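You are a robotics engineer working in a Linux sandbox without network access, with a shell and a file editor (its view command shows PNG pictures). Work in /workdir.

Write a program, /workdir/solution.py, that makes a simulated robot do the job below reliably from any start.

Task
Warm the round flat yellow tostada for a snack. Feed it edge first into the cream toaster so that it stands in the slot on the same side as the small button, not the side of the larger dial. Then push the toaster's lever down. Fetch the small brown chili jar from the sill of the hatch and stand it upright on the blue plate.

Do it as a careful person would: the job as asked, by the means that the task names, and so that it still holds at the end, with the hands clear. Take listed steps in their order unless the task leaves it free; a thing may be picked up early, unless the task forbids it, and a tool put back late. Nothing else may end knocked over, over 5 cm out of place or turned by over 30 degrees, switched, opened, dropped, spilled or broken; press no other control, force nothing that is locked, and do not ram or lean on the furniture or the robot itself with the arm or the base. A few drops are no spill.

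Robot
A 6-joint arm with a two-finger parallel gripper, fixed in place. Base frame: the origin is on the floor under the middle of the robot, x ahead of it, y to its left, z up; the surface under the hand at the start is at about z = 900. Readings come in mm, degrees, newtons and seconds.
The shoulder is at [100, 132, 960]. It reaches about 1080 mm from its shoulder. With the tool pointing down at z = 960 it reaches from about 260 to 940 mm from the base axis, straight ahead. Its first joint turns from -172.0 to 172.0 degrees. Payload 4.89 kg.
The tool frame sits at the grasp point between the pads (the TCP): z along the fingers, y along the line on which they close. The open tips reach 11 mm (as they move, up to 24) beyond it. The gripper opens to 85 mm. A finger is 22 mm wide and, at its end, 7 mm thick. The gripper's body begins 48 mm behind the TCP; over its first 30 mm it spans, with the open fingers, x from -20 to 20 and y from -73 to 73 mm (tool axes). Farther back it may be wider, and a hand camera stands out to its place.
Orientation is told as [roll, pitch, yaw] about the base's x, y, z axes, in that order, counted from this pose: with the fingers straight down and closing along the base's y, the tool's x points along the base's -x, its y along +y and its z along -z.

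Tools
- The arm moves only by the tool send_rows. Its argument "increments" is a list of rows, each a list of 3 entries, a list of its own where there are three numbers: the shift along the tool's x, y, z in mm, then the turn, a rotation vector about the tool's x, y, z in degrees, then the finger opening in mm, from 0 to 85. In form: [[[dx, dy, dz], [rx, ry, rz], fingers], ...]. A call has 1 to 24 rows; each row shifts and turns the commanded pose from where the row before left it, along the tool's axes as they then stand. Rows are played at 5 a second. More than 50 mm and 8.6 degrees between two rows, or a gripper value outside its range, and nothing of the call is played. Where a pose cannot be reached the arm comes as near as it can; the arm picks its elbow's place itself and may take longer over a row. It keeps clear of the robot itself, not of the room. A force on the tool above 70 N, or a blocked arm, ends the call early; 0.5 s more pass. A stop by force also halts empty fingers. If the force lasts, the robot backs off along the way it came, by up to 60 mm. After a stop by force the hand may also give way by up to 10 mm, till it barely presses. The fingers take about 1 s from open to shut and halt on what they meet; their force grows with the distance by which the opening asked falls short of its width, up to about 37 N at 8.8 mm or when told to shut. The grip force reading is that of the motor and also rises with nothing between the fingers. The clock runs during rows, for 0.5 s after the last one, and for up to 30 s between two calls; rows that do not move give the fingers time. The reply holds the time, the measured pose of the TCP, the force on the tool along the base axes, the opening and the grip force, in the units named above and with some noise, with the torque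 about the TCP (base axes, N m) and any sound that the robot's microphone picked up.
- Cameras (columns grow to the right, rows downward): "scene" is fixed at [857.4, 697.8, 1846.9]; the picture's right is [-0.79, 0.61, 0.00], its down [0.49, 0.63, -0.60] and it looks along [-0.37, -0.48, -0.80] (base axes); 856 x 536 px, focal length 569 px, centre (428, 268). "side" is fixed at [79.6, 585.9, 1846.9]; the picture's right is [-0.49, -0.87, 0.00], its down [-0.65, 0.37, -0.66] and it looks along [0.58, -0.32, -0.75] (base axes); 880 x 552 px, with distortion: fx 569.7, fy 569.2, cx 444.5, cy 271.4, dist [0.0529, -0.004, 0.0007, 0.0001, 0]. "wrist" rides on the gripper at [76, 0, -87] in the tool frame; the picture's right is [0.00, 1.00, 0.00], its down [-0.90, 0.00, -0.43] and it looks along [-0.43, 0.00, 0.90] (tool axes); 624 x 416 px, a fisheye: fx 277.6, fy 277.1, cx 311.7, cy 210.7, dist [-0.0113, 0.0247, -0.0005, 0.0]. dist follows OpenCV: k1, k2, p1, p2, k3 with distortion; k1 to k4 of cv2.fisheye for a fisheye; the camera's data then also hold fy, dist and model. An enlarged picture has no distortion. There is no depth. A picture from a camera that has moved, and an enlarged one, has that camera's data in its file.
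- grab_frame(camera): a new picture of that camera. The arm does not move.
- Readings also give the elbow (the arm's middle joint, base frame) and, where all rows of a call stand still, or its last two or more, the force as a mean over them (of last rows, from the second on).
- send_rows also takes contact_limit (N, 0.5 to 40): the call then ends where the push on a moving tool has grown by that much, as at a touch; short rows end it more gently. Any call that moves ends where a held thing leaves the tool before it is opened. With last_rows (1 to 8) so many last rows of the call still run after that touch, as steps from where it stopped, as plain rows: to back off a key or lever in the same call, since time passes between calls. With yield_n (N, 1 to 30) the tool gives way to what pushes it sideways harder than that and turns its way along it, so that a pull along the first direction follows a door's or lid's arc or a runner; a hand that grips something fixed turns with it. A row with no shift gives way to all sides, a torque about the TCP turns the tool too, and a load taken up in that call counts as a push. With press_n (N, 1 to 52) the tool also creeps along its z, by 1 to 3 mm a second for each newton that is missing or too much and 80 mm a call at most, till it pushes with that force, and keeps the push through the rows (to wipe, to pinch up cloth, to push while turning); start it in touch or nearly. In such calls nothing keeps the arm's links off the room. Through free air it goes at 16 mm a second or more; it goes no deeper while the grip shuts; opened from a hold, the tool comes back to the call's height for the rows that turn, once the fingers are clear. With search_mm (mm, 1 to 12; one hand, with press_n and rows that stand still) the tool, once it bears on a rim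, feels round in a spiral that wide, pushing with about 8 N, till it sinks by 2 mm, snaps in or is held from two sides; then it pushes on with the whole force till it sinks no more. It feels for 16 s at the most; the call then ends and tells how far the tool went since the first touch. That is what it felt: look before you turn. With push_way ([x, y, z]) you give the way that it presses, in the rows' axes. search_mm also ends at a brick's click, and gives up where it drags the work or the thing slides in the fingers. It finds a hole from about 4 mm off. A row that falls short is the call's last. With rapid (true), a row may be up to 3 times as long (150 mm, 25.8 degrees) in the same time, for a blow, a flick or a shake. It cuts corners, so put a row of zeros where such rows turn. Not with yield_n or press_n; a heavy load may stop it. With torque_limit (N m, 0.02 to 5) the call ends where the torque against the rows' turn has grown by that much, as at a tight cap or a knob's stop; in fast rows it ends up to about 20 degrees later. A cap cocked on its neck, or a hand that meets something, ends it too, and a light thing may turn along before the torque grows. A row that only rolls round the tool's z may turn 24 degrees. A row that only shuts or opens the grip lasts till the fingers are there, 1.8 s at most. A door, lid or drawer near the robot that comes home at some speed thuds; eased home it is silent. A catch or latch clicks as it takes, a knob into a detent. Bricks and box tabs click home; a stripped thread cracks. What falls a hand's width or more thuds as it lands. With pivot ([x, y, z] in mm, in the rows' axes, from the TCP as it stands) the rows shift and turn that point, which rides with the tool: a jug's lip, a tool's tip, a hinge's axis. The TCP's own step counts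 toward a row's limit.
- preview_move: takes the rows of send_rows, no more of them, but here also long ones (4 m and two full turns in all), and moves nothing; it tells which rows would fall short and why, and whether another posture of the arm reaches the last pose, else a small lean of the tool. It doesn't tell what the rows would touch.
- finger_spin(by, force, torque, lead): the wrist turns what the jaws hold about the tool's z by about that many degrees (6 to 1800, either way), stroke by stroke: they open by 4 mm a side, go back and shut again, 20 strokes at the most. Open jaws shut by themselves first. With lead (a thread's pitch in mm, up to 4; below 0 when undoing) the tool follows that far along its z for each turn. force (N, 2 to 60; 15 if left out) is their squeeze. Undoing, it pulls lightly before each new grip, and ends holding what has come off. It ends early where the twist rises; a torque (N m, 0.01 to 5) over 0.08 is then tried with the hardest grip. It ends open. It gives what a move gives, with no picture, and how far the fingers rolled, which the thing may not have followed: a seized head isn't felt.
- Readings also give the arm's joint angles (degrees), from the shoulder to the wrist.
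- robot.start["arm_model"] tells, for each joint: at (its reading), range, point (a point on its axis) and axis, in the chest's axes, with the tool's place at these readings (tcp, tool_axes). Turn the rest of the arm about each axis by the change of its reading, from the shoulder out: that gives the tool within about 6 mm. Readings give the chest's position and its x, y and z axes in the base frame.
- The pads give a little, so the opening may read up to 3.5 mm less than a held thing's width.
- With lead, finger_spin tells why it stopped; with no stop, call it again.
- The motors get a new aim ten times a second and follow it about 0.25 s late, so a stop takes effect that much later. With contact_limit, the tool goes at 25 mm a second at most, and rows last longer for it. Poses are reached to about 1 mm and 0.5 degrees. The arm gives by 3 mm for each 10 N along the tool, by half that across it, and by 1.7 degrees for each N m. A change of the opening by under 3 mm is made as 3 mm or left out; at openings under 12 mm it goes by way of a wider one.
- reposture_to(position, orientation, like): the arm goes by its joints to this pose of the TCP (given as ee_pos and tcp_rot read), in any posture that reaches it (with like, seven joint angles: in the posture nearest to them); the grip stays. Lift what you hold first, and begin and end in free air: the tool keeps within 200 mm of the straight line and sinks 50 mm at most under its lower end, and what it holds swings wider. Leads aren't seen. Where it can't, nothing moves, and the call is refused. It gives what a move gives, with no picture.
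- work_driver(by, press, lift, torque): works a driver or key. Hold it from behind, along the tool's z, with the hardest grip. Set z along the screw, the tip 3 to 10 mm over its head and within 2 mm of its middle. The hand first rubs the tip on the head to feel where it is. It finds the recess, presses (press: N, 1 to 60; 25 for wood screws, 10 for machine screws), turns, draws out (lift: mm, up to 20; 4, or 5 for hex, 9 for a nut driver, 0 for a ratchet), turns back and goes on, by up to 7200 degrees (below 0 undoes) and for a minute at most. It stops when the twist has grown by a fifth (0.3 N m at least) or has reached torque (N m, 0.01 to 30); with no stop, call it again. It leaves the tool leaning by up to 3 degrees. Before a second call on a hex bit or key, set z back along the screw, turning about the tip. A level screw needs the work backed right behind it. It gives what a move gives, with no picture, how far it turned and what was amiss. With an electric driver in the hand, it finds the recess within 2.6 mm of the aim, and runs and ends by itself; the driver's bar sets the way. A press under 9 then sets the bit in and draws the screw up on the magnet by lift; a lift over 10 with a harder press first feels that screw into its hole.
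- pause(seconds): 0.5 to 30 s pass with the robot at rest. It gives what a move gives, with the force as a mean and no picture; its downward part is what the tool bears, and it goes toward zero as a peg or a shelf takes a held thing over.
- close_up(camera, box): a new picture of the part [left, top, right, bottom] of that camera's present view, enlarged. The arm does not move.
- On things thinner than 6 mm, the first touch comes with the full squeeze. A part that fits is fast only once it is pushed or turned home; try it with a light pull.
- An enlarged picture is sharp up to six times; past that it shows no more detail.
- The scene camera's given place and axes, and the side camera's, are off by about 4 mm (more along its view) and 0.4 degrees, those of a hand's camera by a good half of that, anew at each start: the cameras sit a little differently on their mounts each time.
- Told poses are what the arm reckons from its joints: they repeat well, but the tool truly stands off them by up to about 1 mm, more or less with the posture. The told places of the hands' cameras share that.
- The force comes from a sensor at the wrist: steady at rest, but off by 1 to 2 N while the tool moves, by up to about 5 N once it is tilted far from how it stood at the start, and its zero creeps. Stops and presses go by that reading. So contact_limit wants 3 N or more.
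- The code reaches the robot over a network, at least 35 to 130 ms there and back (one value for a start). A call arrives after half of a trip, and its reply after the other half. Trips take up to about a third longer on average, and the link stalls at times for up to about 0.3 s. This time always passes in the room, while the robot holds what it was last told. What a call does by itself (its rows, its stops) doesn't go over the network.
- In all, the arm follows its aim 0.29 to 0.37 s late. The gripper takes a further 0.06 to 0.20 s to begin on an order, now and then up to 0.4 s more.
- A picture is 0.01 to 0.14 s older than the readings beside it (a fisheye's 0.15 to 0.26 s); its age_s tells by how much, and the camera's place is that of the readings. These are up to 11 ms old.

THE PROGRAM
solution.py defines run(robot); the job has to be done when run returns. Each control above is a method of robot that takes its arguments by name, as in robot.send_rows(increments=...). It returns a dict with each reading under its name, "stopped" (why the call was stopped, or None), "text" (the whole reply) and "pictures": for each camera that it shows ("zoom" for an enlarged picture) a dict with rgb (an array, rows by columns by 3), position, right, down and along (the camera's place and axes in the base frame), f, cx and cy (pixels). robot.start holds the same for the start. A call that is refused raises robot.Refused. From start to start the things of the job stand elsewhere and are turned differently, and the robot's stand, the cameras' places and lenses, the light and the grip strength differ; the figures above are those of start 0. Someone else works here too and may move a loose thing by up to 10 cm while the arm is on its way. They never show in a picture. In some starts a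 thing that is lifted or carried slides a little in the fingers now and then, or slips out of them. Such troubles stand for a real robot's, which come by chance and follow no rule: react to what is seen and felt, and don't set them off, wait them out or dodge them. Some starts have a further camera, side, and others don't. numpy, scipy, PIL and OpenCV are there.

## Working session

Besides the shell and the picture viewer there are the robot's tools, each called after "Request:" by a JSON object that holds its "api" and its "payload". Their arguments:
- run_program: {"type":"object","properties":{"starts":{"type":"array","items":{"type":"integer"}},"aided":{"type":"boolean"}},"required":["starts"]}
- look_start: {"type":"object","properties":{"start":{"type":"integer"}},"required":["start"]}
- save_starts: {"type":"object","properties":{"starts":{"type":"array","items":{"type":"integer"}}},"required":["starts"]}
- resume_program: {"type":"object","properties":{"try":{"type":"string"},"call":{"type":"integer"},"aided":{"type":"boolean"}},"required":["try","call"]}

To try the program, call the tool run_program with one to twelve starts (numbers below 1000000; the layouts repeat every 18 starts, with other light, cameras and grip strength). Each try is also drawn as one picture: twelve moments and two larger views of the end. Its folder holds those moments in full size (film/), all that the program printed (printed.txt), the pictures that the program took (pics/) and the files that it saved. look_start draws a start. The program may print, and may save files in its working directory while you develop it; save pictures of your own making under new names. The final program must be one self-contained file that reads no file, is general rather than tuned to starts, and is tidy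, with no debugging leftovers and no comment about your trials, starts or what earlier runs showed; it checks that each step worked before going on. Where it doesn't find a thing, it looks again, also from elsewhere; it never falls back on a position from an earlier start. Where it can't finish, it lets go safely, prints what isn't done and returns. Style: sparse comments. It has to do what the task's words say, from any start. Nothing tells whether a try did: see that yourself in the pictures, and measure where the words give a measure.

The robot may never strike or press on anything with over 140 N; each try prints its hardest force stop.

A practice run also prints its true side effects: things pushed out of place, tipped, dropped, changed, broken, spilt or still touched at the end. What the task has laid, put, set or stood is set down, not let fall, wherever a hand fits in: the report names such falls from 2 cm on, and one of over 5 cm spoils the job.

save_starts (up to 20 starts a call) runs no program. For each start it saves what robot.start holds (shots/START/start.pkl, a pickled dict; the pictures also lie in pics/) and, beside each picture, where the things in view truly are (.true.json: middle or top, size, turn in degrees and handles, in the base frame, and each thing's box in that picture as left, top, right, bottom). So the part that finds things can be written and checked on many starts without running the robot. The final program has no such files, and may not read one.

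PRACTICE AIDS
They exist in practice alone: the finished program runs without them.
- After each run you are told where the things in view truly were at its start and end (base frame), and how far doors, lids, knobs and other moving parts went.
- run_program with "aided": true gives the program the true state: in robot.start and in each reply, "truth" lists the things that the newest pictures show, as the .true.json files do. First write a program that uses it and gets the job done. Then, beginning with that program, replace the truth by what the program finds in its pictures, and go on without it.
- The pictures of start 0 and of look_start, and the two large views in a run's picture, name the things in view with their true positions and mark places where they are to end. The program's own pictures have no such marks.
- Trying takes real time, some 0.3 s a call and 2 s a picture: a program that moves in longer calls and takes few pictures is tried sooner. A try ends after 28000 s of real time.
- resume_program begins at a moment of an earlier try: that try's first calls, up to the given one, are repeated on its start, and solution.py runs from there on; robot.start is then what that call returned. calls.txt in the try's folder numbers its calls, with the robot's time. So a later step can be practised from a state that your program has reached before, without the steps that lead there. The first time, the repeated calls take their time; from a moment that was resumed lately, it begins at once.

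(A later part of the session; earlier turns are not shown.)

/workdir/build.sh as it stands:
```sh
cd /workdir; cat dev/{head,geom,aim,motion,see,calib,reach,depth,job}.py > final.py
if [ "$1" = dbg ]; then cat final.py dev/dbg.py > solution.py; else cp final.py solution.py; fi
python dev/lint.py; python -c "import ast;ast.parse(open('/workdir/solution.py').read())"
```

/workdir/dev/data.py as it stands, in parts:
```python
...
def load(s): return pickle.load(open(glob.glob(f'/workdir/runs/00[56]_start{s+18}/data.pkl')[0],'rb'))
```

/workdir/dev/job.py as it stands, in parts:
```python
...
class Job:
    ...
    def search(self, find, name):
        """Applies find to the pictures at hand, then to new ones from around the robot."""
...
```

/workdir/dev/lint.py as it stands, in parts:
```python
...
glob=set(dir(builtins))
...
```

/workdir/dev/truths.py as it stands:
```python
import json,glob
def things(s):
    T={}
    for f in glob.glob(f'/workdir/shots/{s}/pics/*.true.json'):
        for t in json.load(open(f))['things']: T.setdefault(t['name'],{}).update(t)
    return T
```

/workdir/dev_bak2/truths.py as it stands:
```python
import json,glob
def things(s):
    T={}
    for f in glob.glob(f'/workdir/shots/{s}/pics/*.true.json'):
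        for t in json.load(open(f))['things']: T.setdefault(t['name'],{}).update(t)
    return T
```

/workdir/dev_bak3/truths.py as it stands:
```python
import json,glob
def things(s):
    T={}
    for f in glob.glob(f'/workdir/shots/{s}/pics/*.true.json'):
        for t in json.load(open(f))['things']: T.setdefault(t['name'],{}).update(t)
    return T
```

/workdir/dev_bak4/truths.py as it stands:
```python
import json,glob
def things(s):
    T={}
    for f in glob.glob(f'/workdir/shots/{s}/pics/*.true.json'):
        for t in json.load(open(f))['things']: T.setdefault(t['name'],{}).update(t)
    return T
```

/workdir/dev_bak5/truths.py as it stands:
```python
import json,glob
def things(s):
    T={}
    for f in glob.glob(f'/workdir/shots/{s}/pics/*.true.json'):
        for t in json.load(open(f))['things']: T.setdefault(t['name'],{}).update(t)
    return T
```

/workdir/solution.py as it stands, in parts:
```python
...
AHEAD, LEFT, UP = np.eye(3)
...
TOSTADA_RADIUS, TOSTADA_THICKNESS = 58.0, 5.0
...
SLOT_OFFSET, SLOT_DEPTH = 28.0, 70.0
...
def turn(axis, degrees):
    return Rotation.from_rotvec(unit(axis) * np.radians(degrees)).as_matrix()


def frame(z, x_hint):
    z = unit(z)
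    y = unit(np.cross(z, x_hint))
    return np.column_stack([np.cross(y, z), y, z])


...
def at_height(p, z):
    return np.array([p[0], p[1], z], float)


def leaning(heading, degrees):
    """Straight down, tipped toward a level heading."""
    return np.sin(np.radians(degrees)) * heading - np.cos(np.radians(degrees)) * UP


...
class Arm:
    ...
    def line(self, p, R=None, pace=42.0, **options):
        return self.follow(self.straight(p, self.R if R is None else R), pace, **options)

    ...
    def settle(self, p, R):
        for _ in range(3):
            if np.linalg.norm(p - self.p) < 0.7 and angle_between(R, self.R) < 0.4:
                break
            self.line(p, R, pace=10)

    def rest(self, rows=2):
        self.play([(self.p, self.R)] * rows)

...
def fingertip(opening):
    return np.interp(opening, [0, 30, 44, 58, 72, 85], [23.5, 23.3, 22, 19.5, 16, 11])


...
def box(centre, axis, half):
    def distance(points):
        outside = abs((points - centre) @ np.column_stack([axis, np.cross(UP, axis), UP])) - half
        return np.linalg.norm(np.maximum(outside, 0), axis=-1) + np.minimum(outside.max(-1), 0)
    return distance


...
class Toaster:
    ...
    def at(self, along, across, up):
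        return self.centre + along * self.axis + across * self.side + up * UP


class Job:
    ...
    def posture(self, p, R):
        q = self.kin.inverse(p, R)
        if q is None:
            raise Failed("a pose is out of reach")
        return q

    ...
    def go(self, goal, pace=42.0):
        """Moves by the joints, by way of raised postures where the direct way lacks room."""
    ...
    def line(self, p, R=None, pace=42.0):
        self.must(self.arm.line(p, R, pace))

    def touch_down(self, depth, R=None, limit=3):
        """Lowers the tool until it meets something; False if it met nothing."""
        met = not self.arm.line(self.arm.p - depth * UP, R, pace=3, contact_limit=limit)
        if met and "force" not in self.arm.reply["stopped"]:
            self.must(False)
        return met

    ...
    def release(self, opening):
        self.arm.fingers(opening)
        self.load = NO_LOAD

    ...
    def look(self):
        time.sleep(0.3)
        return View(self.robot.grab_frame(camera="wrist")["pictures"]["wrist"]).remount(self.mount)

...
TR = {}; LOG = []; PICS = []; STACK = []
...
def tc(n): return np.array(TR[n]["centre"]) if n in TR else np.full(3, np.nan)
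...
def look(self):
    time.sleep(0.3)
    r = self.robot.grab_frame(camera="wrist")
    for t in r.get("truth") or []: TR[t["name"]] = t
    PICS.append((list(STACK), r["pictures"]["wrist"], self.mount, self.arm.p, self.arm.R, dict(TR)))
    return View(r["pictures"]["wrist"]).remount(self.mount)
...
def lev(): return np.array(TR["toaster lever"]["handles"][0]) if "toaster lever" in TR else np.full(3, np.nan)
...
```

Request:
{"api": "run_program", "payload": {"starts": [111,112,113,114,115,116,117,118,119,120,121,122]}}

```text
start 111: the program ran to its end; ended at 270 s after 127 calls; force stops 0; side effects: none; picture: runs/033_start111/film.png
truly, at the start (base frame, mm): dry tostada middle [682.0, -276.0, 902.0], turned -127.0 degrees; toaster lever middle [849.0, 29.0, 1026.0], slid to -0.0 (shut 0.0, open 76.0); chili jar middle [560.0, 802.0, 1107.0], turned 32.0 degrees; lunch plate middle [617.0, 201.0, 912.0], turned -51.0 degrees
truly, at the end (base frame, mm): dry tostada middle [850.0, 60.0, 1073.0], turned -99.0 degrees; left toaster slot top [851.0, 71.0, 1020.0], turned 45.0 degrees; toaster lever middle [849.0, 29.0, 1026.0], slid to -0.0 (shut 0.0, open 76.0); chili jar middle [615.0, 214.0, 942.0], turned -174.0 degrees; lunch plate middle [617.0, 201.0, 912.0], turned -51.0 degrees; plastic cup middle [873.0, 357.0, 1140.0], turned 135.0 degrees; yellow tin middle [700.0, 601.0, 1090.0], turned 135.0 degrees; vinegar bottle middle [495.0, 658.0, 1145.0], turned -45.0 degrees; small steel pot middle [969.0, 346.0, 1103.0], turned 135.0 degrees; art brush middle [977.0, 274.0, 1208.0], turned 134.0 degrees; art brush middle [992.0, 217.0, 1208.0], turned 135.0 degrees; toaster middle [871.0, 51.0, 995.0], turned -45.0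 degrees; brush pot middle [1018.0, 255.0, 1130.0], turned 135.0 degrees; art brush middle [1026.0, 299.0, 1208.0], turned 137.0 degrees
truly, parts that move: toaster lever slides from 0 (shut) to 76 (open) mm: -0 at the start, -0 to 76 on the way, -0 at the end; toaster browning dial turns from 0 (shut) to 250 (open) degrees: 100 at the start, 100 to 100 on the way, 100 at the end; toaster cancel button slides from 0 (shut) to 2 (open) mm: -0 at the start, -0 to -0 on the way, -0 at the end; top school drawer slides from 0 (shut) to 400 (open) mm: 0 at the start, 0 to 0 on the way, 0 at the end; top baking drawer slides from 0 (shut) to 400 (open) mm: 0 at the start, 0 to 0 on the way, 0 at the end
make_room@110 room 26; push_lever@139 ; !pick_jar@156 row 9: the held thing left the tool; the c; make_room@164 room 28; !pick_jar@179 row 9: the held thing left the tool; the c; move_bottle@186 ; make_room@186 room 17; !pick_jar@203 row 10: the held thing left the tool; the ; move_bottle@210 ; make_room@210 room 17; sd 0/nan pick_jar@226 ; carry_off@232 ; POP@238; place_jar@266 ;

start 112: the program ran to its end; ended at 178 s after 85 calls; force stops 0; side effects: none; picture: runs/033_start112/film.png
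truly, at the start (base frame, mm): dry tostada middle [581.0, -214.0, 902.0], turned -153.0 degrees; toaster lever middle [849.0, -42.0, 1026.0], slid to -0.0 (shut 0.0, open 76.0); chili jar middle [648.0, 631.0, 1107.0], turned 105.0 degrees; lunch plate middle [556.0, 114.0, 912.0], turned -61.0 degrees
truly, at the end (base frame, mm): dry tostada middle [848.0, 13.0, 991.0], turned -132.0 degrees; toaster lever middle [849.0, -42.0, 951.0], slid to 75.4 (shut 0.0, open 76.0); chili jar middle [555.0, 111.0, 942.0], turned 115.0 degrees; lunch plate middle [556.0, 114.0, 912.0], turned -61.0 degrees; toaster cancel button middle [753.0, -95.0, 938.0], slid to -0.0 (shut 0.0, open 2.0); toaster middle [871.0, -20.0, 995.0], turned -45.0 degrees; plastic cup middle [873.0, 286.0, 1140.0], turned 135.0 degrees; toaster browning dial middle [793.0, -140.0, 938.0], turned to 100.0 degrees (shut 0.0, open 250.0)
truly, parts that move: toaster lever slides from 0 (shut) to 76 (open) mm: -0 at the start, -0 to 76 on the way, 75.4 at the end; toaster browning dial turns from 0 (shut) to 250 (open) degrees: 100 at the start, 100 to 100 on the way, 100 at the end; toaster cancel button slides from 0 (shut) to 2 (open) mm: -0 at the start, -0 to -0 on the way, -0 at the end; top school drawer slides from 0 (shut) to 400 (open) mm: 0 at the start, 0 to 0 on the way, 0 at the end; top baking drawer slides from 0 (shut) to 400 (open) mm: 0 at the start, 0 to 0 on the way, 0 at the end
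make_room@109 room 16; push_lever@141 ; sd 10/nan pick_jar@158 ; carry_off@162 ; place_jar@178 ;

start 113: the program ran to its end; ended at 192 s after 93 calls; force stops 0; side effects: none; picture: runs/033_start113/film.png
truly, at the start (base frame, mm): dry tostada middle [678.0, -193.0, 902.0], turned -172.0 degrees; toaster lever middle [849.0, 29.0, 1026.0], slid to -0.0 (shut 0.0, open 76.0); chili jar middle [676.0, 730.0, 1107.0], turned -131.0 degrees; lunch plate middle [605.0, 205.0, 912.0], turned -8.0 degrees
truly, at the end (base frame, mm): dry tostada middle [847.0, 84.0, 1002.0], turned -136.0 degrees; toaster lever middle [849.0, 29.0, 951.0], slid to 75.4 (shut 0.0, open 76.0); chili jar middle [605.0, 200.0, 942.0], turned -131.0 degrees; lunch plate middle [605.0, 205.0, 912.0], turned -8.0 degrees; toaster cancel button middle [753.0, -25.0, 938.0], slid to -0.0 (shut 0.0, open 2.0); toaster middle [871.0, 51.0, 995.0], turned -45.0 degrees; toaster browning dial middle [793.0, -70.0, 938.0], turned to 100.0 degrees (shut 0.0, open 250.0); plastic cup middle [873.0, 357.0, 1140.0], turned 135.0 degrees; art brush middle [992.0, 217.0, 1208.0], turned 135.0 degrees; art brush middle [977.0, 274.0, 1208.0], turned 134.0 degrees; top baking drawer middle [549.0, 82.0, 715.0], slid to 0.0 (shut 0.0, open 400.0)
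truly, parts that move: toaster lever slides from 0 (shut) to 76 (open) mm: -0 at the start, -0 to 75.5 on the way, 75.4 at the end; toaster browning dial turns from 0 (shut) to 250 (open) degrees: 100 at the start, 100 to 100 on the way, 100 at the end; toaster cancel button slides from 0 (shut) to 2 (open) mm: -0 at the start, -0 to -0 on the way, -0 at the end; top school drawer slides from 0 (shut) to 400 (open) mm: 0 at the start, 0 to 0 on the way, 0 at the end; top baking drawer slides from 0 (shut) to 400 (open) mm: 0 at the start, 0 to 0 on the way, 0 at the end
make_room@124 room 13; push_lever@152 ; sd 2/nan pick_jar@172 ; carry_off@176 ; place_jar@192 ;

start 114: the program ran to its end; ended at 383 s after 170 calls; force stops 0; side effects: none; picture: runs/033_start114/film.png
truly, at the start (base frame, mm): dry tostada middle [715.0, -185.0, 902.0], turned 56.0 degrees; toaster lever middle [849.0, -42.0, 1026.0], slid to -0.0 (shut 0.0, open 76.0); chili jar middle [674.0, 636.0, 1107.0], turned -2.0 degrees; lunch plate middle [559.0, 59.0, 912.0], turned -124.0 degrees
truly, at the end (base frame, mm): dry tostada middle [852.0, -9.0, 1073.0], turned 81.0 degrees; toaster lever middle [849.0, -42.0, 1026.0], slid to -0.0 (shut 0.0, open 76.0); chili jar middle [557.0, 60.0, 942.0], turned -56.0 degrees; lunch plate middle [559.0, 59.0, 912.0], turned -124.0 degrees; plastic cup middle [873.0, 286.0, 1140.0], turned 135.0 degrees
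truly, parts that move: toaster lever slides from 0 (shut) to 76 (open) mm: -0 at the start, -0 to 76 on the way, -0 at the end; toaster browning dial turns from 0 (shut) to 250 (open) degrees: 100 at the start, 100 to 100 on the way, 100 at the end; toaster cancel button slides from 0 (shut) to 2 (open) mm: -0 at the start, -0 to -0 on the way, -0 at the end; top school drawer slides from 0 (shut) to 400 (open) mm: 0 at the start, 0 to 0 on the way, 0 at the end; top baking drawer slides from 0 (shut) to 400 (open) mm: 0 at the start, 0 to 0 on the way, 0 at the end
make_room@121 room 19; push_lever@149 ; sd 0/nan pick_jar@167 ; carry_off@171 ; !place_jar@174 row 10: the held thing left the tool; the ; make_room@205 room 22; !pick_jar@238 row 8: the held thing left the tool; the c; POP@252; make_room@264 room 21; pick_jar@297 ; carry_off@299 ; place_jar@314 ; make_room@334 room 22; pick_jar@362 ; carry_off@364 ; place_jar@380 ;

start 115: the program ran to its end; ended at 223 s after 106 calls; force stops 0; side effects: none; picture: runs/033_start115/film.png
truly, at the start (base frame, mm): dry tostada middle [622.0, -16.0, 902.0], turned -32.0 degrees; left toaster slot top [851.0, 141.0, 1020.0], turned 45.0 degrees; toaster lever middle [849.0, 100.0, 1026.0], slid to -0.0 (shut 0.0, open 76.0); chili jar middle [530.0, 817.0, 1107.0], turned 129.0 degrees; lunch plate middle [599.0, 286.0, 912.0], turned -25.0 degrees
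truly, at the end (base frame, mm): dry tostada middle [839.0, 142.0, 1002.0], turned 47.0 degrees; toaster lever middle [849.0, 100.0, 951.0], slid to 75.5 (shut 0.0, open 76.0); chili jar middle [599.0, 281.0, 942.0], turned 99.0 degrees; lunch plate middle [599.0, 286.0, 912.0], turned -25.0 degrees; vinegar bottle middle [555.0, 747.0, 1145.0], turned -45.0 degrees; black wooden block middle [451.0, 893.0, 1197.0], turned 135.0 degrees; yellow tin middle [700.0, 672.0, 1090.0], turned 135.0 degrees
truly, parts that move: toaster lever slides from 0 (shut) to 76 (open) mm: -0 at the start, -0 to 76 on the way, 75.5 at the end; toaster browning dial turns from 0 (shut) to 250 (open) degrees: 100 at the start, 100 to 100 on the way, 100 at the end; toaster cancel button slides from 0 (shut) to 2 (open) mm: -0 at the start, -0 to -0 on the way, -0 at the end; top school drawer slides from 0 (shut) to 400 (open) mm: 0 at the start, 0 to 0 on the way, 0 at the end; top baking drawer slides from 0 (shut) to 400 (open) mm: 0 at the start, 0 to 0 on the way, 0 at the end
move_bottle@150 ; move_bottle@150 ; make_room@150 room 3; push_lever@165 ; sd 0/nan pick_jar@183 ; carry_off@189 ; place_jar@204 ;

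start 116: the program ran to its end; ended at 186 s after 95 calls; force stops 0; side effects: none; picture: runs/033_start116/film.png
truly, at the start (base frame, mm): dry tostada middle [750.0, -151.0, 902.0], turned 75.0 degrees; left toaster slot top [851.0, 71.0, 1020.0], turned 45.0 degrees; toaster lever middle [849.0, 29.0, 1026.0], slid to -0.0 (shut 0.0, open 76.0); chili jar middle [654.0, 508.0, 1107.0], turned 42.0 degrees; lunch plate middle [520.0, 163.0, 912.0], turned 125.0 degrees
truly, at the end (base frame, mm): dry tostada middle [851.0, 85.0, 1002.0], turned -112.0 degrees; toaster lever middle [849.0, 29.0, 951.0], slid to 75.4 (shut 0.0, open 76.0); chili jar middle [521.0, 162.0, 942.0], turned 79.0 degrees; lunch plate middle [520.0, 163.0, 912.0], turned 125.0 degrees; toaster cancel button middle [753.0, -25.0, 938.0], slid to -0.0 (shut 0.0, open 2.0); toaster middle [871.0, 51.0, 995.0], turned -45.0 degrees; toaster browning dial middle [793.0, -70.0, 938.0], turned to 100.0 degrees (shut 0.0, open 250.0); plastic cup middle [873.0, 357.0, 1140.0], turned 135.0 degrees
truly, parts that move: toaster lever slides from 0 (shut) to 76 (open) mm: -0 at the start, -0 to 76 on the way, 75.4 at the end; toaster cancel button slides from 0 (shut) to 2 (open) mm: -0 at the start, -0 to -0 on the way, -0 at the end; toaster browning dial turns from 0 (shut) to 250 (open) degrees: 100 at the start, 100 to 100 on the way, 100 at the end; top school drawer slides from 0 (shut) to 400 (open) mm: 0 at the start, 0 to 0 on the way, 0 at the end; top baking drawer slides from 0 (shut) to 400 (open) mm: 0 at the start, 0 to 0 on the way, 0 at the end
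make_room@127 room 33; push_lever@155 ; sd 10/nan pick_jar@169 ; carry_off@171 ; place_jar@185 ;

start 117: the program ran to its end; ended at 206 s after 98 calls; force stops 0; side effects: none; picture: runs/033_start117/film.png
truly, at the start (base frame, mm): dry tostada middle [660.0, -115.0, 902.0], turned -69.0 degrees; toaster lever middle [849.0, 29.0, 1026.0], slid to -0.0 (shut 0.0, open 76.0); chili jar middle [641.0, 747.0, 1107.0], turned 30.0 degrees; lunch plate middle [630.0, 156.0, 912.0], turned 139.0 degrees; vinegar bottle middle [602.0, 629.0, 1145.0], turned -45.0 degrees
truly, at the end (base frame, mm): dry tostada middle [846.0, 61.0, 1001.0], turned 25.0 degrees; toaster lever middle [849.0, 29.0, 951.0], slid to 75.4 (shut 0.0, open 76.0); chili jar middle [629.0, 157.0, 942.0], turned 9.0 degrees; lunch plate middle [630.0, 156.0, 912.0], turned 139.0 degrees; toaster browning dial middle [793.0, -70.0, 938.0], turned to 100.0 degrees (shut 0.0, open 250.0); toaster middle [871.0, 51.0, 995.0], turned -45.0 degrees; plastic cup middle [873.0, 357.0, 1140.0], turned 135.0 degrees; art brush middle [992.0, 217.0, 1208.0], turned 135.0 degrees; art brush middle [977.0, 274.0, 1208.0], turned 134.0 degrees
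truly, parts that move: toaster lever slides from 0 (shut) to 76 (open) mm: -0 at the start, -0 to 76 on the way, 75.4 at the end; toaster browning dial turns from 0 (shut) to 250 (open) degrees: 100 at the start, 100 to 100 on the way, 100 at the end; toaster cancel button slides from 0 (shut) to 2 (open) mm: -0 at the start, -0 to -0 on the way, -0 at the end; top school drawer slides from 0 (shut) to 400 (open) mm: 0 at the start, 0 to 0 on the way, 0 at the end; top baking drawer slides from 0 (shut) to 400 (open) mm: 0 at the start, 0 to 0 on the way, 0 at the end
move_bottle@151 ; make_room@151 room 11; push_lever@166 ; sd 0/nan pick_jar@185 ; carry_off@190 ; place_jar@205 ;

start 118: the program ran to its end; ended at 195 s after 89 calls; force stops 0; side effects: none; picture: runs/033_start118/film.png
truly, at the start (base frame, mm): dry tostada middle [746.0, -169.0, 902.0], turned -74.0 degrees; left toaster slot top [851.0, 71.0, 1020.0], turned 45.0 degrees; toaster lever middle [849.0, 29.0, 1026.0], slid to -0.0 (shut 0.0, open 76.0); chili jar middle [622.0, 752.0, 1107.0], turned -73.0 degrees; lunch plate middle [466.0, 125.0, 912.0], turned -45.0 degrees
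truly, at the end (base frame, mm): dry tostada middle [843.0, 75.0, 1002.0], turned 53.0 degrees; toaster lever middle [849.0, 29.0, 951.0], slid to 75.4 (shut 0.0, open 76.0); chili jar middle [464.0, 120.0, 942.0], turned -83.0 degrees; lunch plate middle [466.0, 125.0, 912.0], turned -45.0 degrees; toaster cancel button middle [753.0, -25.0, 938.0], slid to -0.0 (shut 0.0, open 2.0)
truly, parts that move: toaster lever slides from 0 (shut) to 76 (open) mm: -0 at the start, -0 to 75.6 on the way, 75.4 at the end; toaster cancel button slides from 0 (shut) to 2 (open) mm: -0 at the start, -0 to -0 on the way, -0 at the end; toaster browning dial turns from 0 (shut) to 250 (open) degrees: 100 at the start, 100 to 100 on the way, 100 at the end; top school drawer slides from 0 (shut) to 400 (open) mm: 0 at the start, 0 to 0 on the way, 0 at the end; top baking drawer slides from 0 (shut) to 400 (open) mm: 0 at the start, 0 to 0 on the way, 0 at the end
make_room@123 room 24; push_lever@154 ; sd 4/nan pick_jar@173 ; carry_off@177 ; place_jar@194 ;

start 119: the program ran to its end; ended at 207 s after 97 calls; force stops 0; side effects: none; picture: runs/033_start119/film.png
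truly, at the start (base frame, mm): dry tostada middle [644.0, -122.0, 902.0], turned -153.0 degrees; toaster lever middle [885.0, 64.0, 1026.0], slid to -0.0 (shut 0.0, open 76.0); chili jar middle [696.0, 742.0, 1107.0], turned -146.0 degrees; lunch plate middle [657.0, 193.0, 912.0], turned 149.0 degrees
truly, at the end (base frame, mm): dry tostada middle [885.0, 117.0, 1002.0], turned -140.0 degrees; toaster lever middle [885.0, 64.0, 951.0], slid to 75.5 (shut 0.0, open 76.0); chili jar middle [658.0, 189.0, 942.0], turned -136.0 degrees; lunch plate middle [657.0, 193.0, 912.0], turned 149.0 degrees; toaster cancel button middle [789.0, 11.0, 938.0], slid to -0.0 (shut 0.0, open 2.0); toaster browning dial middle [828.0, -34.0, 938.0], turned to 100.0 degrees (shut 0.0, open 250.0); toaster middle [907.0, 86.0, 995.0], turned -45.0 degrees; plastic cup middle [909.0, 392.0, 1140.0], turned 135.0 degrees; art brush middle [1027.0, 252.0, 1208.0], turned 135.0 degrees; top baking drawer middle [584.0, 117.0, 715.0], slid to 0.0 (shut 0.0, open 400.0); art brush middle [1013.0, 309.0, 1208.0], turned 134.0 degrees
truly, parts that move: toaster lever slides from 0 (shut) to 76 (open) mm: -0 at the start, -0 to 76 on the way, 75.5 at the end; toaster cancel button slides from 0 (shut) to 2 (open) mm: -0 at the start, -0 to -0 on the way, -0 at the end; toaster browning dial turns from 0 (shut) to 250 (open) degrees: 100 at the start, 100 to 100 on the way, 100 at the end; top school drawer slides from 0 (shut) to 400 (open) mm: 0 at the start, 0 to 0 on the way, 0 at the end; top baking drawer slides from 0 (shut) to 400 (open) mm: 0 at the start, 0 to 0 on the way, 0 at the end
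move_bottle@149 ; make_room@149 room 20; push_lever@168 ; sd 6/nan pick_jar@186 ; carry_off@191 ; place_jar@207 ;

start 120: the program ran to its end; ended at 197 s after 94 calls; force stops 0; side effects: none; picture: runs/033_start120/film.png
truly, at the start (base frame, mm): dry tostada middle [677.0, -183.0, 902.0], turned 43.0 degrees; toaster lever middle [885.0, 64.0, 1026.0], slid to -0.0 (shut 0.0, open 76.0); chili jar middle [699.0, 728.0, 1107.0], turned 46.0 degrees; lunch plate middle [663.0, 216.0, 912.0], turned -103.0 degrees
truly, at the end (base frame, mm): dry tostada middle [887.0, 101.0, 1001.0], turned 56.0 degrees; toaster lever middle [885.0, 64.0, 951.0], slid to 75.4 (shut 0.0, open 76.0); chili jar middle [664.0, 215.0, 942.0], turned 56.0 degrees; lunch plate middle [663.0, 216.0, 912.0], turned -103.0 degrees; toaster cancel button middle [789.0, 11.0, 938.0], slid to -0.0 (shut 0.0, open 2.0); toaster middle [907.0, 86.0, 995.0], turned -45.0 degrees; toaster browning dial middle [828.0, -34.0, 938.0], turned to 100.0 degrees (shut 0.0, open 250.0); plastic cup middle [909.0, 392.0, 1140.0], turned 135.0 degrees; art brush middle [1027.0, 252.0, 1208.0], turned 135.0 degrees; art brush middle [1013.0, 309.0, 1208.0], turned 134.0 degrees; brush pot middle [1054.0, 290.0, 1130.0], turned 135.0 degrees; small steel pot middle [1004.0, 382.0, 1103.0], turned 135.0 degrees; top baking drawer middle [584.0, 117.0, 715.0], slid to 0.0 (shut 0.0, open 400.0)
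truly, parts that move: toaster lever slides from 0 (shut) to 76 (open) mm: -0 at the start, -0 to 76 on the way, 75.4 at the end; toaster cancel button slides from 0 (shut) to 2 (open) mm: -0 at the start, -0 to -0 on the way, -0 at the end; toaster browning dial turns from 0 (shut) to 250 (open) degrees: 100 at the start, 100 to 100 on the way, 100 at the end; top school drawer slides from 0 (shut) to 400 (open) mm: 0 at the start, 0 to 0 on the way, 0 at the end; top baking drawer slides from 0 (shut) to 400 (open) mm: 0 at the start, 0 to 0 on the way, 0 at the end
move_bottle@142 ; make_room@142 room 13; push_lever@161 ; sd 8/nan pick_jar@177 ; carry_off@182 ; place_jar@197 ;

start 121: the program ran to its end; ended at 200 s after 96 calls; force stops 0; side effects: none; picture: runs/033_start121/film.png
truly, at the start (base frame, mm): dry tostada middle [795.0, -158.0, 902.0], turned -24.0 degrees; left toaster slot top [887.0, 106.0, 1020.0], turned 45.0 degrees; toaster lever middle [885.0, 64.0, 1026.0], slid to -0.0 (shut 0.0, open 76.0); chili jar middle [706.0, 754.0, 1107.0], turned 89.0 degrees; lunch plate middle [554.0, 139.0, 912.0], turned 72.0 degrees
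truly, at the end (base frame, mm): dry tostada middle [875.0, 107.0, 1002.0], turned 47.0 degrees; toaster lever middle [885.0, 64.0, 951.0], slid to 75.4 (shut 0.0, open 76.0); chili jar middle [551.0, 138.0, 942.0], turned 78.0 degrees; lunch plate middle [554.0, 139.0, 912.0], turned 72.0 degrees; toaster cancel button middle [789.0, 11.0, 938.0], slid to -0.0 (shut 0.0, open 2.0); toaster browning dial middle [828.0, -34.0, 938.0], turned to 100.0 degrees (shut 0.0, open 250.0); toaster middle [907.0, 86.0, 995.0], turned -45.0 degrees; top baking drawer middle [584.0, 117.0, 715.0], slid to 0.0 (shut 0.0, open 400.0)
truly, parts that move: toaster lever slides from 0 (shut) to 76 (open) mm: -0 at the start, -0 to 76 on the way, 75.4 at the end; toaster cancel button slides from 0 (shut) to 2 (open) mm: -0 at the start, -0 to -0 on the way, -0 at the end; toaster browning dial turns from 0 (shut) to 250 (open) degrees: 100 at the start, 100 to 100 on the way, 100 at the end; top school drawer slides from 0 (shut) to 400 (open) mm: 0 at the start, 0 to 0 on the way, 0 at the end; top baking drawer slides from 0 (shut) to 400 (open) mm: 0 at the start, 0 to 0 on the way, 0 at the end
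move_bottle@144 ; make_room@144 room 23; push_lever@160 ; sd -2/nan pick_jar@179 ; carry_off@183 ; place_jar@199 ;

start 122: the program ran to its end; ended at 180 s after 85 calls; force stops 0; side effects: none; picture: runs/033_start122/film.png
truly, at the start (base frame, mm): dry tostada middle [566.0, -243.0, 902.0], turned 61.0 degrees; toaster lever middle [849.0, -42.0, 1026.0], slid to -0.0 (shut 0.0, open 76.0); chili jar middle [487.0, 599.0, 1107.0], turned -45.0 degrees; lunch plate middle [612.0, 105.0, 912.0], turned -107.0 degrees; vinegar bottle middle [603.0, 556.0, 1145.0], turned -45.0 degrees; black wooden block middle [499.0, 703.0, 1197.0], turned 135.0 degrees; yellow tin middle [700.0, 530.0, 1090.0], turned 135.0 degrees
truly, at the end (base frame, mm): dry tostada middle [848.0, 13.0, 1002.0], turned 28.0 degrees; toaster lever middle [849.0, -42.0, 951.0], slid to 75.4 (shut 0.0, open 76.0); chili jar middle [615.0, 99.0, 942.0], turned -15.0 degrees; lunch plate middle [612.0, 105.0, 912.0], turned -107.0 degrees; toaster cancel button middle [753.0, -95.0, 938.0], slid to -0.0 (shut 0.0, open 2.0); toaster middle [871.0, -20.0, 995.0], turned -45.0 degrees; toaster browning dial middle [793.0, -140.0, 938.0], turned to 100.0 degrees (shut 0.0, open 250.0); plastic cup middle [873.0, 286.0, 1140.0], turned 135.0 degrees; art brush middle [992.0, 146.0, 1208.0], turned 135.0 degrees; art brush middle [977.0, 203.0, 1208.0], turned 134.0 degrees; brush pot middle [1018.0, 184.0, 1130.0], turned 135.0 degrees; small steel pot middle [969.0, 276.0, 1103.0], turned 135.0 degrees; art brush middle [1045.0, 146.0, 1208.0], turned 136.0 degrees
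truly, parts that move: toaster lever slides from 0 (shut) to 76 (open) mm: -0 at the start, -0 to 76 on the way, 75.4 at the end; toaster browning dial turns from 0 (shut) to 250 (open) degrees: 100 at the start, 100 to 100 on the way, 100 at the end; toaster cancel button slides from 0 (shut) to 2 (open) mm: -0 at the start, -0 to -0 on the way, -0 at the end; top school drawer slides from 0 (shut) to 400 (open) mm: 0 at the start, 0 to 0 on the way, 0 at the end; top baking drawer slides from 0 (shut) to 400 (open) mm: 0 at the start, 0 to 0 on the way, 0 at the end
make_room@112 room 22; push_lever@142 ; sd 2/nan pick_jar@158 ; carry_off@164 ; place_jar@180 ;
```

```bash
cd /workdir && ls runs/033_start112 runs/033_start112/pics | head -60; grep -n "feed_tostada" runs/033_start112/log.txt | cut -c1-170; cat /tmp/t10.py dev/lean.py; cat dev/mkres.sh dev/resume.py
```

```text
runs/033_start112:
calls.txt
film
film.png
log.txt
pics
pics.pkl
printed.txt
solution.py

runs/033_start112/pics:
000_scene.json
000_scene.png
000_side.json
000_side.png
000_wrist.json
000_wrist.png
002_wrist.json
002_wrist.png
005_wrist.json
005_wrist.png
007_wrist.json
007_wrist.png
010_wrist.json
010_wrist.png
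012_wrist.json
012_wrist.png
015_wrist.json
015_wrist.png
018_wrist.json
018_wrist.png
020_wrist.json
020_wrist.png
023_wrist.json
023_wrist.png
025_wrist.json
025_wrist.png
027_wrist.json
027_wrist.png
034_wrist.json
034_wrist.png
052_wrist.json
052_wrist.png
060_wrist.json
060_wrist.png
061_scene.json
061_scene.png
062_side.json
062_side.png
065_wrist.json
065_wrist.png
067_wrist.json
067_wrist.png
069_wrist.json
069_wrist.png
072_wrist.json
072_wrist.png
074_wrist.json
074_wrist.png
085_wrist.json
32:  ['feed_tostada'] t=76.0 p=[ 621.4 -209.8 1223.7] F=[-0.5, 0.9, -0.8] gap=3.2/37  | [nan nan nan]/None [nan nan nan]/None [nan nan nan]/None
33:  ['feed_tostada'] t=78.9 p=[ 824.4   -3.7 1222.7] F=[-0.1, 0.5, -0.8] gap=3.2/37  | [nan nan nan]/None [nan nan nan]/None [nan nan nan]/None
34:  ['feed_tostada'] t=80.3 p=[ 825.8   -5.1 1223.8] F=[-0.2, 1.0, -0.7] gap=3.2/37  | [nan nan nan]/None [nan nan nan]/None [nan nan nan]/None
35:  ['feed_tostada'] t=85.2 p=[ 825.8   -5.5 1174.2] F=[-0.5, 0.5, -0.1] gap=3.2/37  | [nan nan nan]/None [nan nan nan]/None [nan nan nan]/None
36:  ['feed_tostada'] t=89.8 p=[ 825.9   -5.6 1124.8] F=[-0.4, 1.1, 2.2] gap=3.2/37  | [nan nan nan]/None [nan nan nan]/None [nan nan nan]/None
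37:  ['feed_tostada'] t=91.1 p=[ 825.7   -5.3 1123.6] F=[-0.1, 0.8, -0.4] gap=20.2/0  | [nan nan nan]/None [nan nan nan]/None [nan nan nan]/None
38:  ['feed_tostada'] t=93.5 p=[ 800.5  -20.3 1193.2] F=[0.1, 0.7, -0.6] gap=20.2/0  | [nan nan nan]/None [nan nan nan]/None [nan nan nan]/None
39:feed_tostada@94 
import glob,re,sys
import numpy as np
sys.path.insert(0,'/workdir/dev')
from truths import things
U=np.array([1,1,0])/2**.5; V=np.array([-1,1,0])/2**.5
for f in sorted(glob.glob('/workdir/runs/01[4-9]*/log.txt')+glob.glob('/workdir/runs/020*/log.txt')):
    n=f.split('/')[3]; h=np.array(things(int(n.split('start')[1])%18)['toaster lever']['handles'][0],float); h[2]=0
    rows=[]
    for l in open(f):
        m=re.search(r"\[(.*?)\] t=([\d.]+) p=\[(.*?)\].*gap=([\d.]+).*\| \[(.*?)\]/(\S+)",l)
        if m and 'nan' not in m[5]: rows.append((m[1],float(m[2]),np.array(m[3].split(),float),float(m[4]),np.array(m[5].split(),float),m[6]))
    feed=[r for r in rows if 'feed' in r[0]]; push=[r for r in rows if 'push' in r[0]]
    if not feed or not push: continue
    held=[r for r in feed if r[3]<10][-1]
    s=lambda r:'(%3.0f %3.0f %4.0f)/%s'%((r[4]-h)@U-148.5,(r[4]-h)@V-28,r[4][2],r[5])
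    print(n,'tcp v %.1f'%((held[2]-h)@V-28),s(held),s(feed[-1]),s(push[0]),s(push[-1]),s(rows[-1]))
import glob,re,sys
import numpy as np
sys.path.insert(0,'/workdir/dev')
from truths import things
U=np.array([1,1,0])/2**.5; V=np.array([-1,1,0])/2**.5
for f in sorted(glob.glob('/workdir/runs/'+sys.argv[1]+'*/log.txt')):
    n=f.split('/')[3]; h=np.array(things(int(n.split('start')[1])%18)['toaster lever']['handles'][0],float); h[2]=0
    rows=[]
    for l in open(f):
        m=re.search(r"\[(.*?)\] t=([\d.]+) p=\[(.*?)\].*gap=([\d.]+).*\| \[(.*?)\]/(\S+)",l)
        if m and 'nan' not in m[5]: rows.append((m[1],float(m[2]),np.array(m[3].split(),float),float(m[4]),np.array(m[5].split(),float),m[6]))
    feed=[r for r in rows if 'feed' in r[0]]; push=[r for r in rows if 'push' in r[0]]
    if not feed or not push: continue
    held=[r for r in feed if r[3]<10][-1]
    s=lambda r:'(%3.0f %3.0f %4.0f)/%s'%((r[4]-h)@U-148.5,(r[4]-h)@V-28,r[4][2],r[5])
    print(n,'tcp v %.1f'%((held[2]-h)@V-28),s(held),s(feed[-1]),s(push[0]),s(push[-1]),s(rows[-1]))
cd /workdir; bash build.sh dbg; sed "s/SRC/$1/" dev/resume.py >> solution.py


def _run(robot):
    import json, glob
    s, P = pickle.load(open("/workdir/runs/SRC/pics.pkl", "rb"))
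    for k in s:
        if k not in robot.start or k == "pictures": robot.start[k] = s[k]
    T = {}
    for f in glob.glob("/workdir/shots/%d/pics/*.true.json" % (int("SRC".split("start")[1]) % 18)):
        for t in json.load(open(f))["things"]: T.setdefault(t["name"], {}).update(t)
    TR.update(T)
    job = Job(robot)
    job.mount = fit_mount([View(s["pictures"]["wrist"])] + [View(p[1]) for p in P[:6]])
    h = at_height(lev(), 1063)
    t = Toaster(h + 148.5 * U + 27 * UP, U)
    job.solids["toaster"] = box(t.at(-10, 0, -95), U, (150, 85, 95))
    job.solids["counter"] = box(at_height(h + 725 * U, 0), U, (1000, 2000, 924))
    job.solids["sill"] = box(at_height(h + 392 * U, 0), U, (112, 2000, 1070))
    job.jar = Jar(at_height(T["chili jar"]["centre"], 1136))
    job.sill_level = 1070.5
    job.withdraw()
    print(job.attempt(job.serve_jar, tries=7), job.attempt(job.tidy_up))
    job.withdraw()
VERBOSE = True
```

View /workdir/runs/033_start112/film.png

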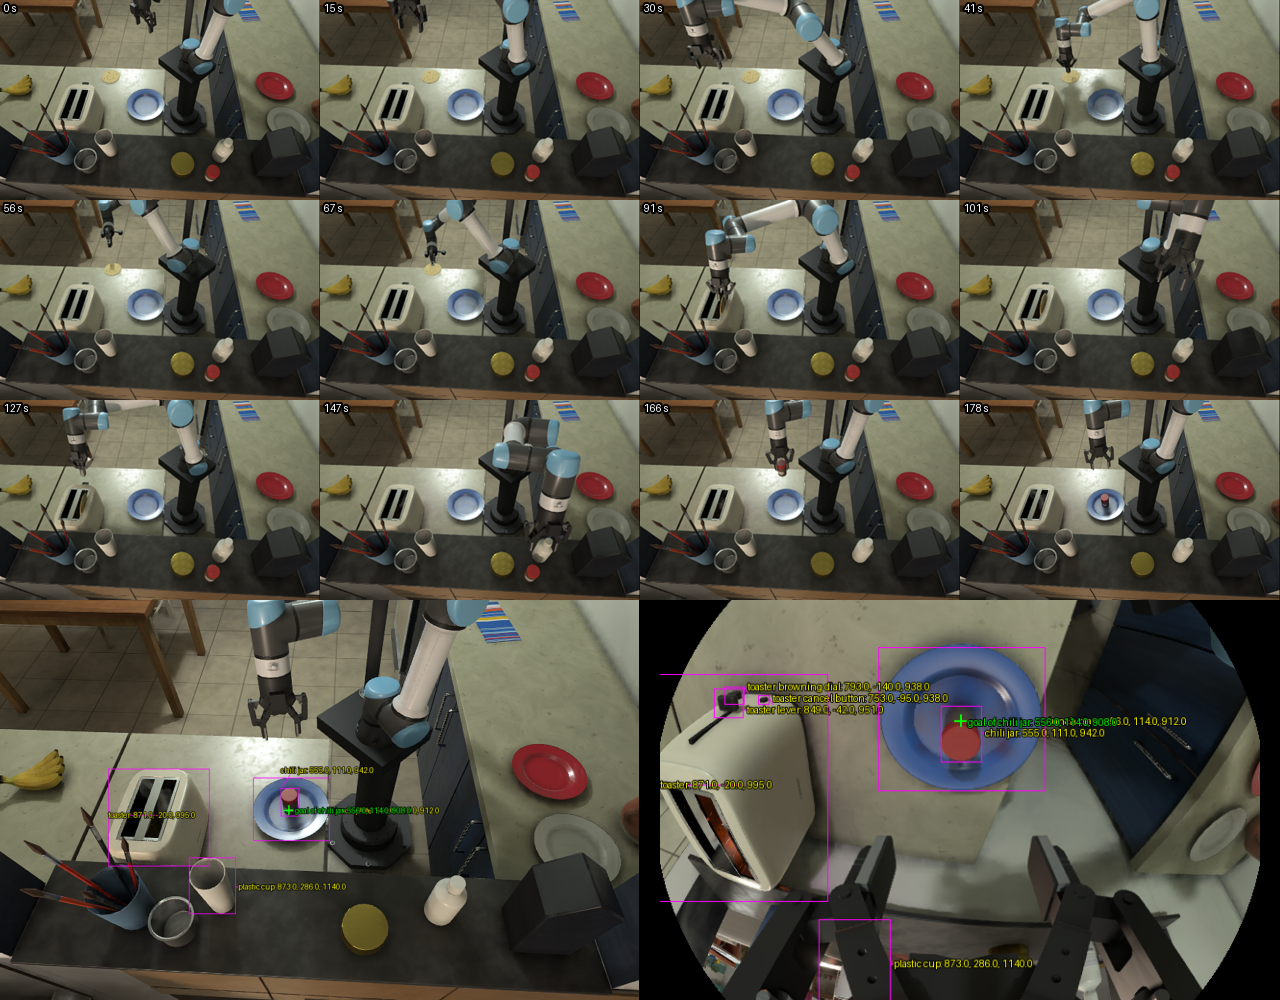

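```bash
cd /workdir && ls runs | cut -d_ -f1 | uniq -c | tail -14 | tr '\n' ';'; echo; for r in 026 027 028 029 031; do python dev/lean.py $r; done; python - <<'E'
import json,glob
for f in glob.glob('/workdir/shots/0/pics/*.true.json')[:3]:
    for t in json.load(open(f))['things']:
        if 'toaster' in t['name'] or 'tostada' in t['name']: print({k:v for k,v in t.items() if k!='box'})
    print()
E
```

```text
      4 020;     12 021;      1 022;      1 023;      1 024;     12 025;      1 026;      1 027;      1 028;      1 029;     12 030;      5 031;     12 032;     12 033;
031_start40 tcp v 12.2 ( -3   7 1077)/96 (  4  12 1076)/100 (  4  12 1076)/100 (  4  -3 1001)/78 (  4  -3 1001)/78
031_start41 tcp v 10.8 ( -1   6 1077)/96 (-11  12 1076)/101 (-11  12 1076)/101 (-11   9 1002)/96 (-14   6 1069)/112
031_start45 tcp v 11.4 (  1   7 1077)/96 ( -5  11 1076)/101 ( -5  11 1076)/101 ( -4   9 1002)/95 ( -4   9 1002)/95
031_start47 tcp v 11.7 ( -4   7 1075)/96 (  3  12 1076)/101 (  3  12 1076)/101 (  3   9 1002)/96 (  3   9 1002)/96
031_start53 tcp v 9.9 ( -2   5 1075)/96 (  1  10 1076)/101 (  1  10 1076)/101 (  1  10 1002)/94 (  1  10 1002)/94
{'name': 'dry tostada', 'centre': [665.0, -40.0, 902.0], 'size': [116.0, 116.0, 5.0], 'yaw': 41.0, 'tilt': 0, 'foot_top_z': [900.0, 905.0]}
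{'name': 'toaster lever', 'centre': [849.0, 29.0, 1026.0], 'handles': [[765.0, -55.0, 1063.0]], 'moves': 'slides', 'axis': [0.0, 0.0, -1.0], 'now': -0.0, 'shut_open': [0.0, 76.0]}

{'name': 'dry tostada', 'centre': [665.0, -40.0, 902.0], 'size': [116.0, 116.0, 5.0], 'yaw': 41.0, 'tilt': 0, 'foot_top_z': [900.0, 905.0]}
{'name': 'toaster lever', 'centre': [849.0, 29.0, 1026.0], 'handles': [[765.0, -55.0, 1063.0]], 'moves': 'slides', 'axis': [0.0, 0.0, -1.0], 'now': -0.0, 'shut_open': [0.0, 76.0]}

{'name': 'dry tostada', 'centre': [665.0, -40.0, 902.0], 'size': [116.0, 116.0, 5.0], 'yaw': 41.0, 'tilt': 0, 'foot_top_z': [900.0, 905.0]}
{'name': 'toaster lever', 'centre': [849.0, 29.0, 1026.0], 'handles': [[765.0, -55.0, 1063.0]], 'moves': 'slides', 'axis': [0.0, 0.0, -1.0], 'now': -0.0, 'shut_open': [0.0, 76.0]}
```

```bash
cd /workdir && cat > /tmp/t20.py <<'E'
import glob,re,sys
import numpy as np
sys.path.insert(0,'/workdir/dev')
from truths import things
U=np.array([1,1,0])/2**.5; V=np.array([-1,1,0])/2**.5
end={111:(850,60,1073),112:(848,13,991),113:(847,84,1002),114:(852,-9,1073),115:(839,142,1002),116:(851,85,1002),117:(846,61,1001),118:(843,75,1002),119:(885,117,1002),120:(887,101,1001),121:(875,107,1002),122:(848,13,1002)}
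for f in sorted(glob.glob('/workdir/runs/03[0-9]*/log.txt')):
    n=f.split('/')[3]; s=int(n.split('start')[1]); h=np.array(things(s%18)['toaster lever']['handles'][0],float); h[2]=0
    rows=[]
    for l in open(f):
        m=re.search(r"\[(.*?)\] t=([\d.]+) p=\[(.*?)\] F=\[(.*?)\].*gap=([\d.]+)",l)
        if m and 'feed' in m[1] and float(m[5])<10: rows.append((np.array(m[3].split(),float),np.array(m[4].split(','),float)))
    if not rows: continue
    p,F=rows[-1]
    print(n[:3],s,'u %.1f v %.1f z %.1f Fv %.1f Fz %.1f'%((p-h)@U-148.5,(p-h)@V-28,p[2],F@V,F[2]), ('-> v %.1f z %d'%((np.array(end[s])-h)@V-28,end[s][2]) if s in end else ''))
E
python /tmp/t20.py
```

```text
Traceback (most recent call last):
  File "/tmp/t20.py", line 12, in <module>
    if m and 'feed' in m[1] and float(m[5])<10: rows.append((np.array(m[3].split(),float),np.array(m[4].split(','),float)))
                                                                                          ~~~~~~~~^^^^^^^^^^^^^^^^^^^^^^^
ValueError: could not convert string to float: ' 0.3 -0.1 -0.6'
```

```bash
cd /workdir && sed -i "s/m\[4\].split(',')/m[4].replace(',',' ').split()/" /tmp/t20.py && python /tmp/t20.py
```

```text
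030 87 u -20.4 v -1.9 z 1124.8 Fv -0.8 Fz 2.2 
030 88 u -20.7 v -2.2 z 1124.0 Fv 0.4 Fz 0.8 
030 89 u -20.7 v -2.2 z 1123.0 Fv -0.1 Fz 2.2 
030 90 u -21.7 v -1.1 z 1124.8 Fv 0.2 Fz 4.4 
030 91 u -19.4 v -1.4 z 1126.0 Fv -0.1 Fz 1.3 
030 92 u -21.0 v -1.6 z 1124.9 Fv -0.0 Fz 0.6 
030 93 u -21.1 v -1.3 z 1123.8 Fv 0.9 Fz 2.7 
030 94 u -18.5 v -2.0 z 1124.3 Fv 0.0 Fz 1.4 
030 95 u -22.0 v -0.6 z 1123.5 Fv -0.3 Fz 3.4 
030 96 u -22.0 v -0.9 z 1124.7 Fv -0.6 Fz 1.9 
030 97 u -22.9 v -1.1 z 1123.4 Fv -2.1 Fz -0.4 
030 98 u -21.5 v -1.1 z 1123.5 Fv 1.3 Fz 2.8 
031 40 u -20.4 v 12.2 z 1124.6 Fv 0.4 Fz 2.7 
031 41 u -19.5 v 10.8 z 1123.2 Fv -0.1 Fz 0.1 
031 45 u -19.3 v 11.4 z 1124.8 Fv -0.8 Fz 1.9 
031 47 u -22.1 v 11.7 z 1124.0 Fv 0.3 Fz 1.3 
031 53 u -21.9 v 9.9 z 1125.3 Fv 0.7 Fz -0.7 
032 100 u -21.6 v 12.0 z 1125.0 Fv -0.4 Fz 1.8 
032 101 u -22.2 v 14.4 z 1124.7 Fv -1.7 Fz 1.7 
032 102 u -19.0 v 12.4 z 1124.2 Fv -0.4 Fz 1.7 
032 103 u -22.9 v 12.7 z 1126.7 Fv 0.4 Fz -0.3 
032 104 u -22.2 v 12.9 z 1122.4 Fv -0.9 Fz 2.1 
032 105 u -15.8 v 12.8 z 1127.2 Fv -1.1 Fz 1.2 
032 106 u -20.0 v 13.8 z 1122.7 Fv -0.1 Fz -0.5 
032 107 u -21.9 v 13.9 z 1123.3 Fv 0.1 Fz 2.1 
032 108 u -22.6 v 13.2 z 1123.6 Fv 1.8 Fz 3.2 
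032 109 u -17.3 v 14.4 z 1126.2 Fv 0.6 Fz 1.0 
032 110 u -20.4 v 13.2 z 1124.3 Fv -0.0 Fz 1.3 
032 99 u -23.3 v 12.4 z 1126.0 Fv 0.7 Fz 2.7 
033 111 u -20.9 v 13.4 z 1123.7 Fv -0.7 Fz 4.0 -> v -6.8 z 1073
033 112 u -20.3 v 14.1 z 1124.8 Fv 1.1 Fz 2.2 -> v 11.6 z 991
033 113 u -19.6 v 15.2 z 1124.1 Fv 0.6 Fz 1.7 -> v 12.3 z 1002
033 114 u -19.9 v 12.9 z 1122.5 Fv 0.1 Fz 3.1 -> v -6.8 z 1073
033 115 u -21.4 v 13.4 z 1124.7 Fv 1.8 Fz 0.9 -> v 8.8 z 1002
033 116 u -11.6 v 13.0 z 1126.6 Fv -0.1 Fz 1.9 -> v 10.2 z 1002
033 117 u -24.0 v 13.0 z 1122.2 Fv -0.2 Fz 0.7 -> v -3.3 z 1001
033 118 u -19.0 v 12.0 z 1123.5 Fv 0.0 Fz 1.1 -> v 8.8 z 1002
033 119 u -20.1 v 13.2 z 1124.2 Fv -0.6 Fz 2.0 -> v 8.8 z 1002
033 120 u -21.7 v 13.9 z 1126.1 Fv 0.1 Fz -0.4 -> v -4.0 z 1001
033 121 u -22.4 v 13.4 z 1126.6 Fv -0.5 Fz 0.4 -> v 8.8 z 1002
033 122 u -20.0 v 13.9 z 1122.8 Fv 0.6 Fz 2.8 -> v 11.6 z 1002
```

```bash
cd /workdir && sed -n 28,64p runs/033_start112/calls.txt | cut -c1-110; grep -n "push_lever" runs/033_start112/log.txt | cut -c1-110
```

```text
28 52.5 s send_rows
29 56.5 s send_rows
30 58.2 s send_rows
31 61.5 s send_rows
32 62.9 s send_rows
33 64.3 s send_rows
34 65.6 s send_rows
35 67.2 s send_rows
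36 68.9 s send_rows
37 71.2 s send_rows
38 76.0 s send_rows
39 78.9 s send_rows
40 80.3 s send_rows
41 80.6 s grab_frame
42 85.2 s send_rows
43 89.8 s send_rows
44 91.1 s send_rows
45 93.5 s send_rows
46 95.3 s send_rows
47 95.7 s grab_frame
48 95.8 s grab_frame
49 95.8 s grab_frame
50 101.1 s send_rows
51 101.5 s grab_frame
52 103.0 s send_rows
53 103.4 s grab_frame
54 104.9 s send_rows
55 105.3 s grab_frame
56 106.9 s send_rows
57 107.2 s grab_frame
58 108.8 s send_rows
59 109.2 s grab_frame
60 127.2 s send_rows
61 128.6 s send_rows
62 129.9 s send_rows
63 131.2 s send_rows
64 132.6 s send_rows
48:  ['push_lever'] t=127.2 p=[ 746.4 -140.6 1125.5] F=[0.0, 0.6, -0.1] gap=0.0/34  | [nan nan nan]/None [nan 
49:  ['push_lever'] t=128.6 p=[ 757.3 -134.1 1101.4] F=[-0.2, 0.6, 0.2] gap=0.0/33  | [nan nan nan]/None [nan 
50:  ['push_lever'] t=129.9 p=[ 757.2 -134.2 1101.3] F=[0.0, 0.6, 0.1] gap=0.0/33  | [nan nan nan]/None [nan n
51:  ['push_lever'] t=131.2 p=[ 756.9 -132.9 1101.4] F=[-0.3, 0.2, 0.0] gap=0.0/33  | [nan nan nan]/None [nan 
52:  ['push_lever'] t=132.6 p=[ 757.6 -133.6 1101.3] F=[-0.2, 0.8, 0.0] gap=0.0/33  | [nan nan nan]/None [nan 
53:  ['push_lever'] t=137.8 p=[ 756.3 -134.8 1011.3] F=[-2.2, 2.0, 11.7] gap=0.0/32  | [nan nan nan]/None [nan
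54:  ['push_lever'] t=139.3 p=[ 748.9 -143.4 1030.8] F=[0.0, 0.9, -0.3] gap=0.0/33  | [nan nan nan]/None [nan 
55:  ['push_lever'] t=141.2 p=[ 694.8 -194.9 1145.7] F=[-0.1, 0.6, -0.1] gap=0.0/33  | [nan nan nan]/None [nan
56:push_lever@141 
```

```bash
cd /workdir && cat > dev/exp_lean.py <<'E'


def _run(robot):
    import glob, json
    s, P = pickle.load(open("/workdir/runs/SRC/pics.pkl", "rb"))
    for k in s:
        if k not in robot.start or k == "pictures": robot.start[k] = s[k]
    T = {}
    for f in glob.glob("/workdir/shots/%d/pics/*.true.json" % (int("SRC".split("start")[1]) % 18)):
        for t in json.load(open(f))["things"]: T.setdefault(t["name"], {}).update(t)
    TR.update(T)
    job = Job(robot); arm = job.arm; arm.opening = 0.0
    h = at_height(lev(), 1063)
    t = Toaster(h + 148.5 * U + 27 * UP, U); t.slot_side = 1
    job.toaster = t
    job.solids["toaster"] = box(t.at(-10, 0, -95), U, (150, 85, 95))
    job.solids["counter"] = box(at_height(h + 725 * U, 0), U, (1000, 2000, 924))
    def say(tag=""):
        d = tc("dry tostada") - t.centre; tilt = TR["dry tostada"]["tilt"]
        print("%s(%.0f %.1f %.0f)/%d" % (tag, d @ U, d @ V - 28, tc("dry tostada")[2], tilt), end=" ")
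    job.look(); arm.rest(1)
    held = arm.R.T @ (tc("dry tostada") - arm.p)
    held[1] = 0
    flip = np.sign(arm.R[:, 0] @ U)
    R = turn(U, -LEAN) @ frame(leaning(U, 22), flip * U)
    slot = t.at(-2, 28 + OFF, 0)
    over = slot + 88 * UP
    job.line(over - R @ held, R, pace=10); arm.settle(over - R @ held, R)
    seated = slot + (TOSTADA_RADIUS - SLOT_DEPTH + 1) * UP - R @ held
    job.touch_down(arm.p[2] - seated[2], R, limit=4); say("held")
    job.release(20); say("rel")
    job.line(arm.p - 75 * R[:, 2], R, pace=15); say()
    R = frame(leaning(U, 25), -U)
    touch = t.lever - U - fingertip(0) * R[:, 2] + 5 * UP
    arm.opening = 0.0
    job.go(job.posture(touch + 60 * UP - 10 * U, R)); job.line(touch + 12 * UP, R); job.look(); arm.rest(1); say("go")
    for d in STEPS:
        arm.line(touch - d * UP, R, pace=PACE, contact_limit=15); say("%d" % d)
    job.line(at_height(touch, arm.p[2] + 25) - 12 * U, R, pace=15); say("end")
    job.line(touch - 88 * U + 56 * UP, R)
E
cat > dev/mkl.sh <<'E'
cd /workdir; bash build.sh dbg; sed "s/SRC/$1/" dev/exp_lean.py >> solution.py; echo "LEAN, OFF, PACE, STEPS = $2" >> solution.py
E
bash dev/mkl.sh 033_start112 "6, 9, 5, (10, 20, 30, 40, 50, 60, 70, 84)"
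```

```text
(no output)
```

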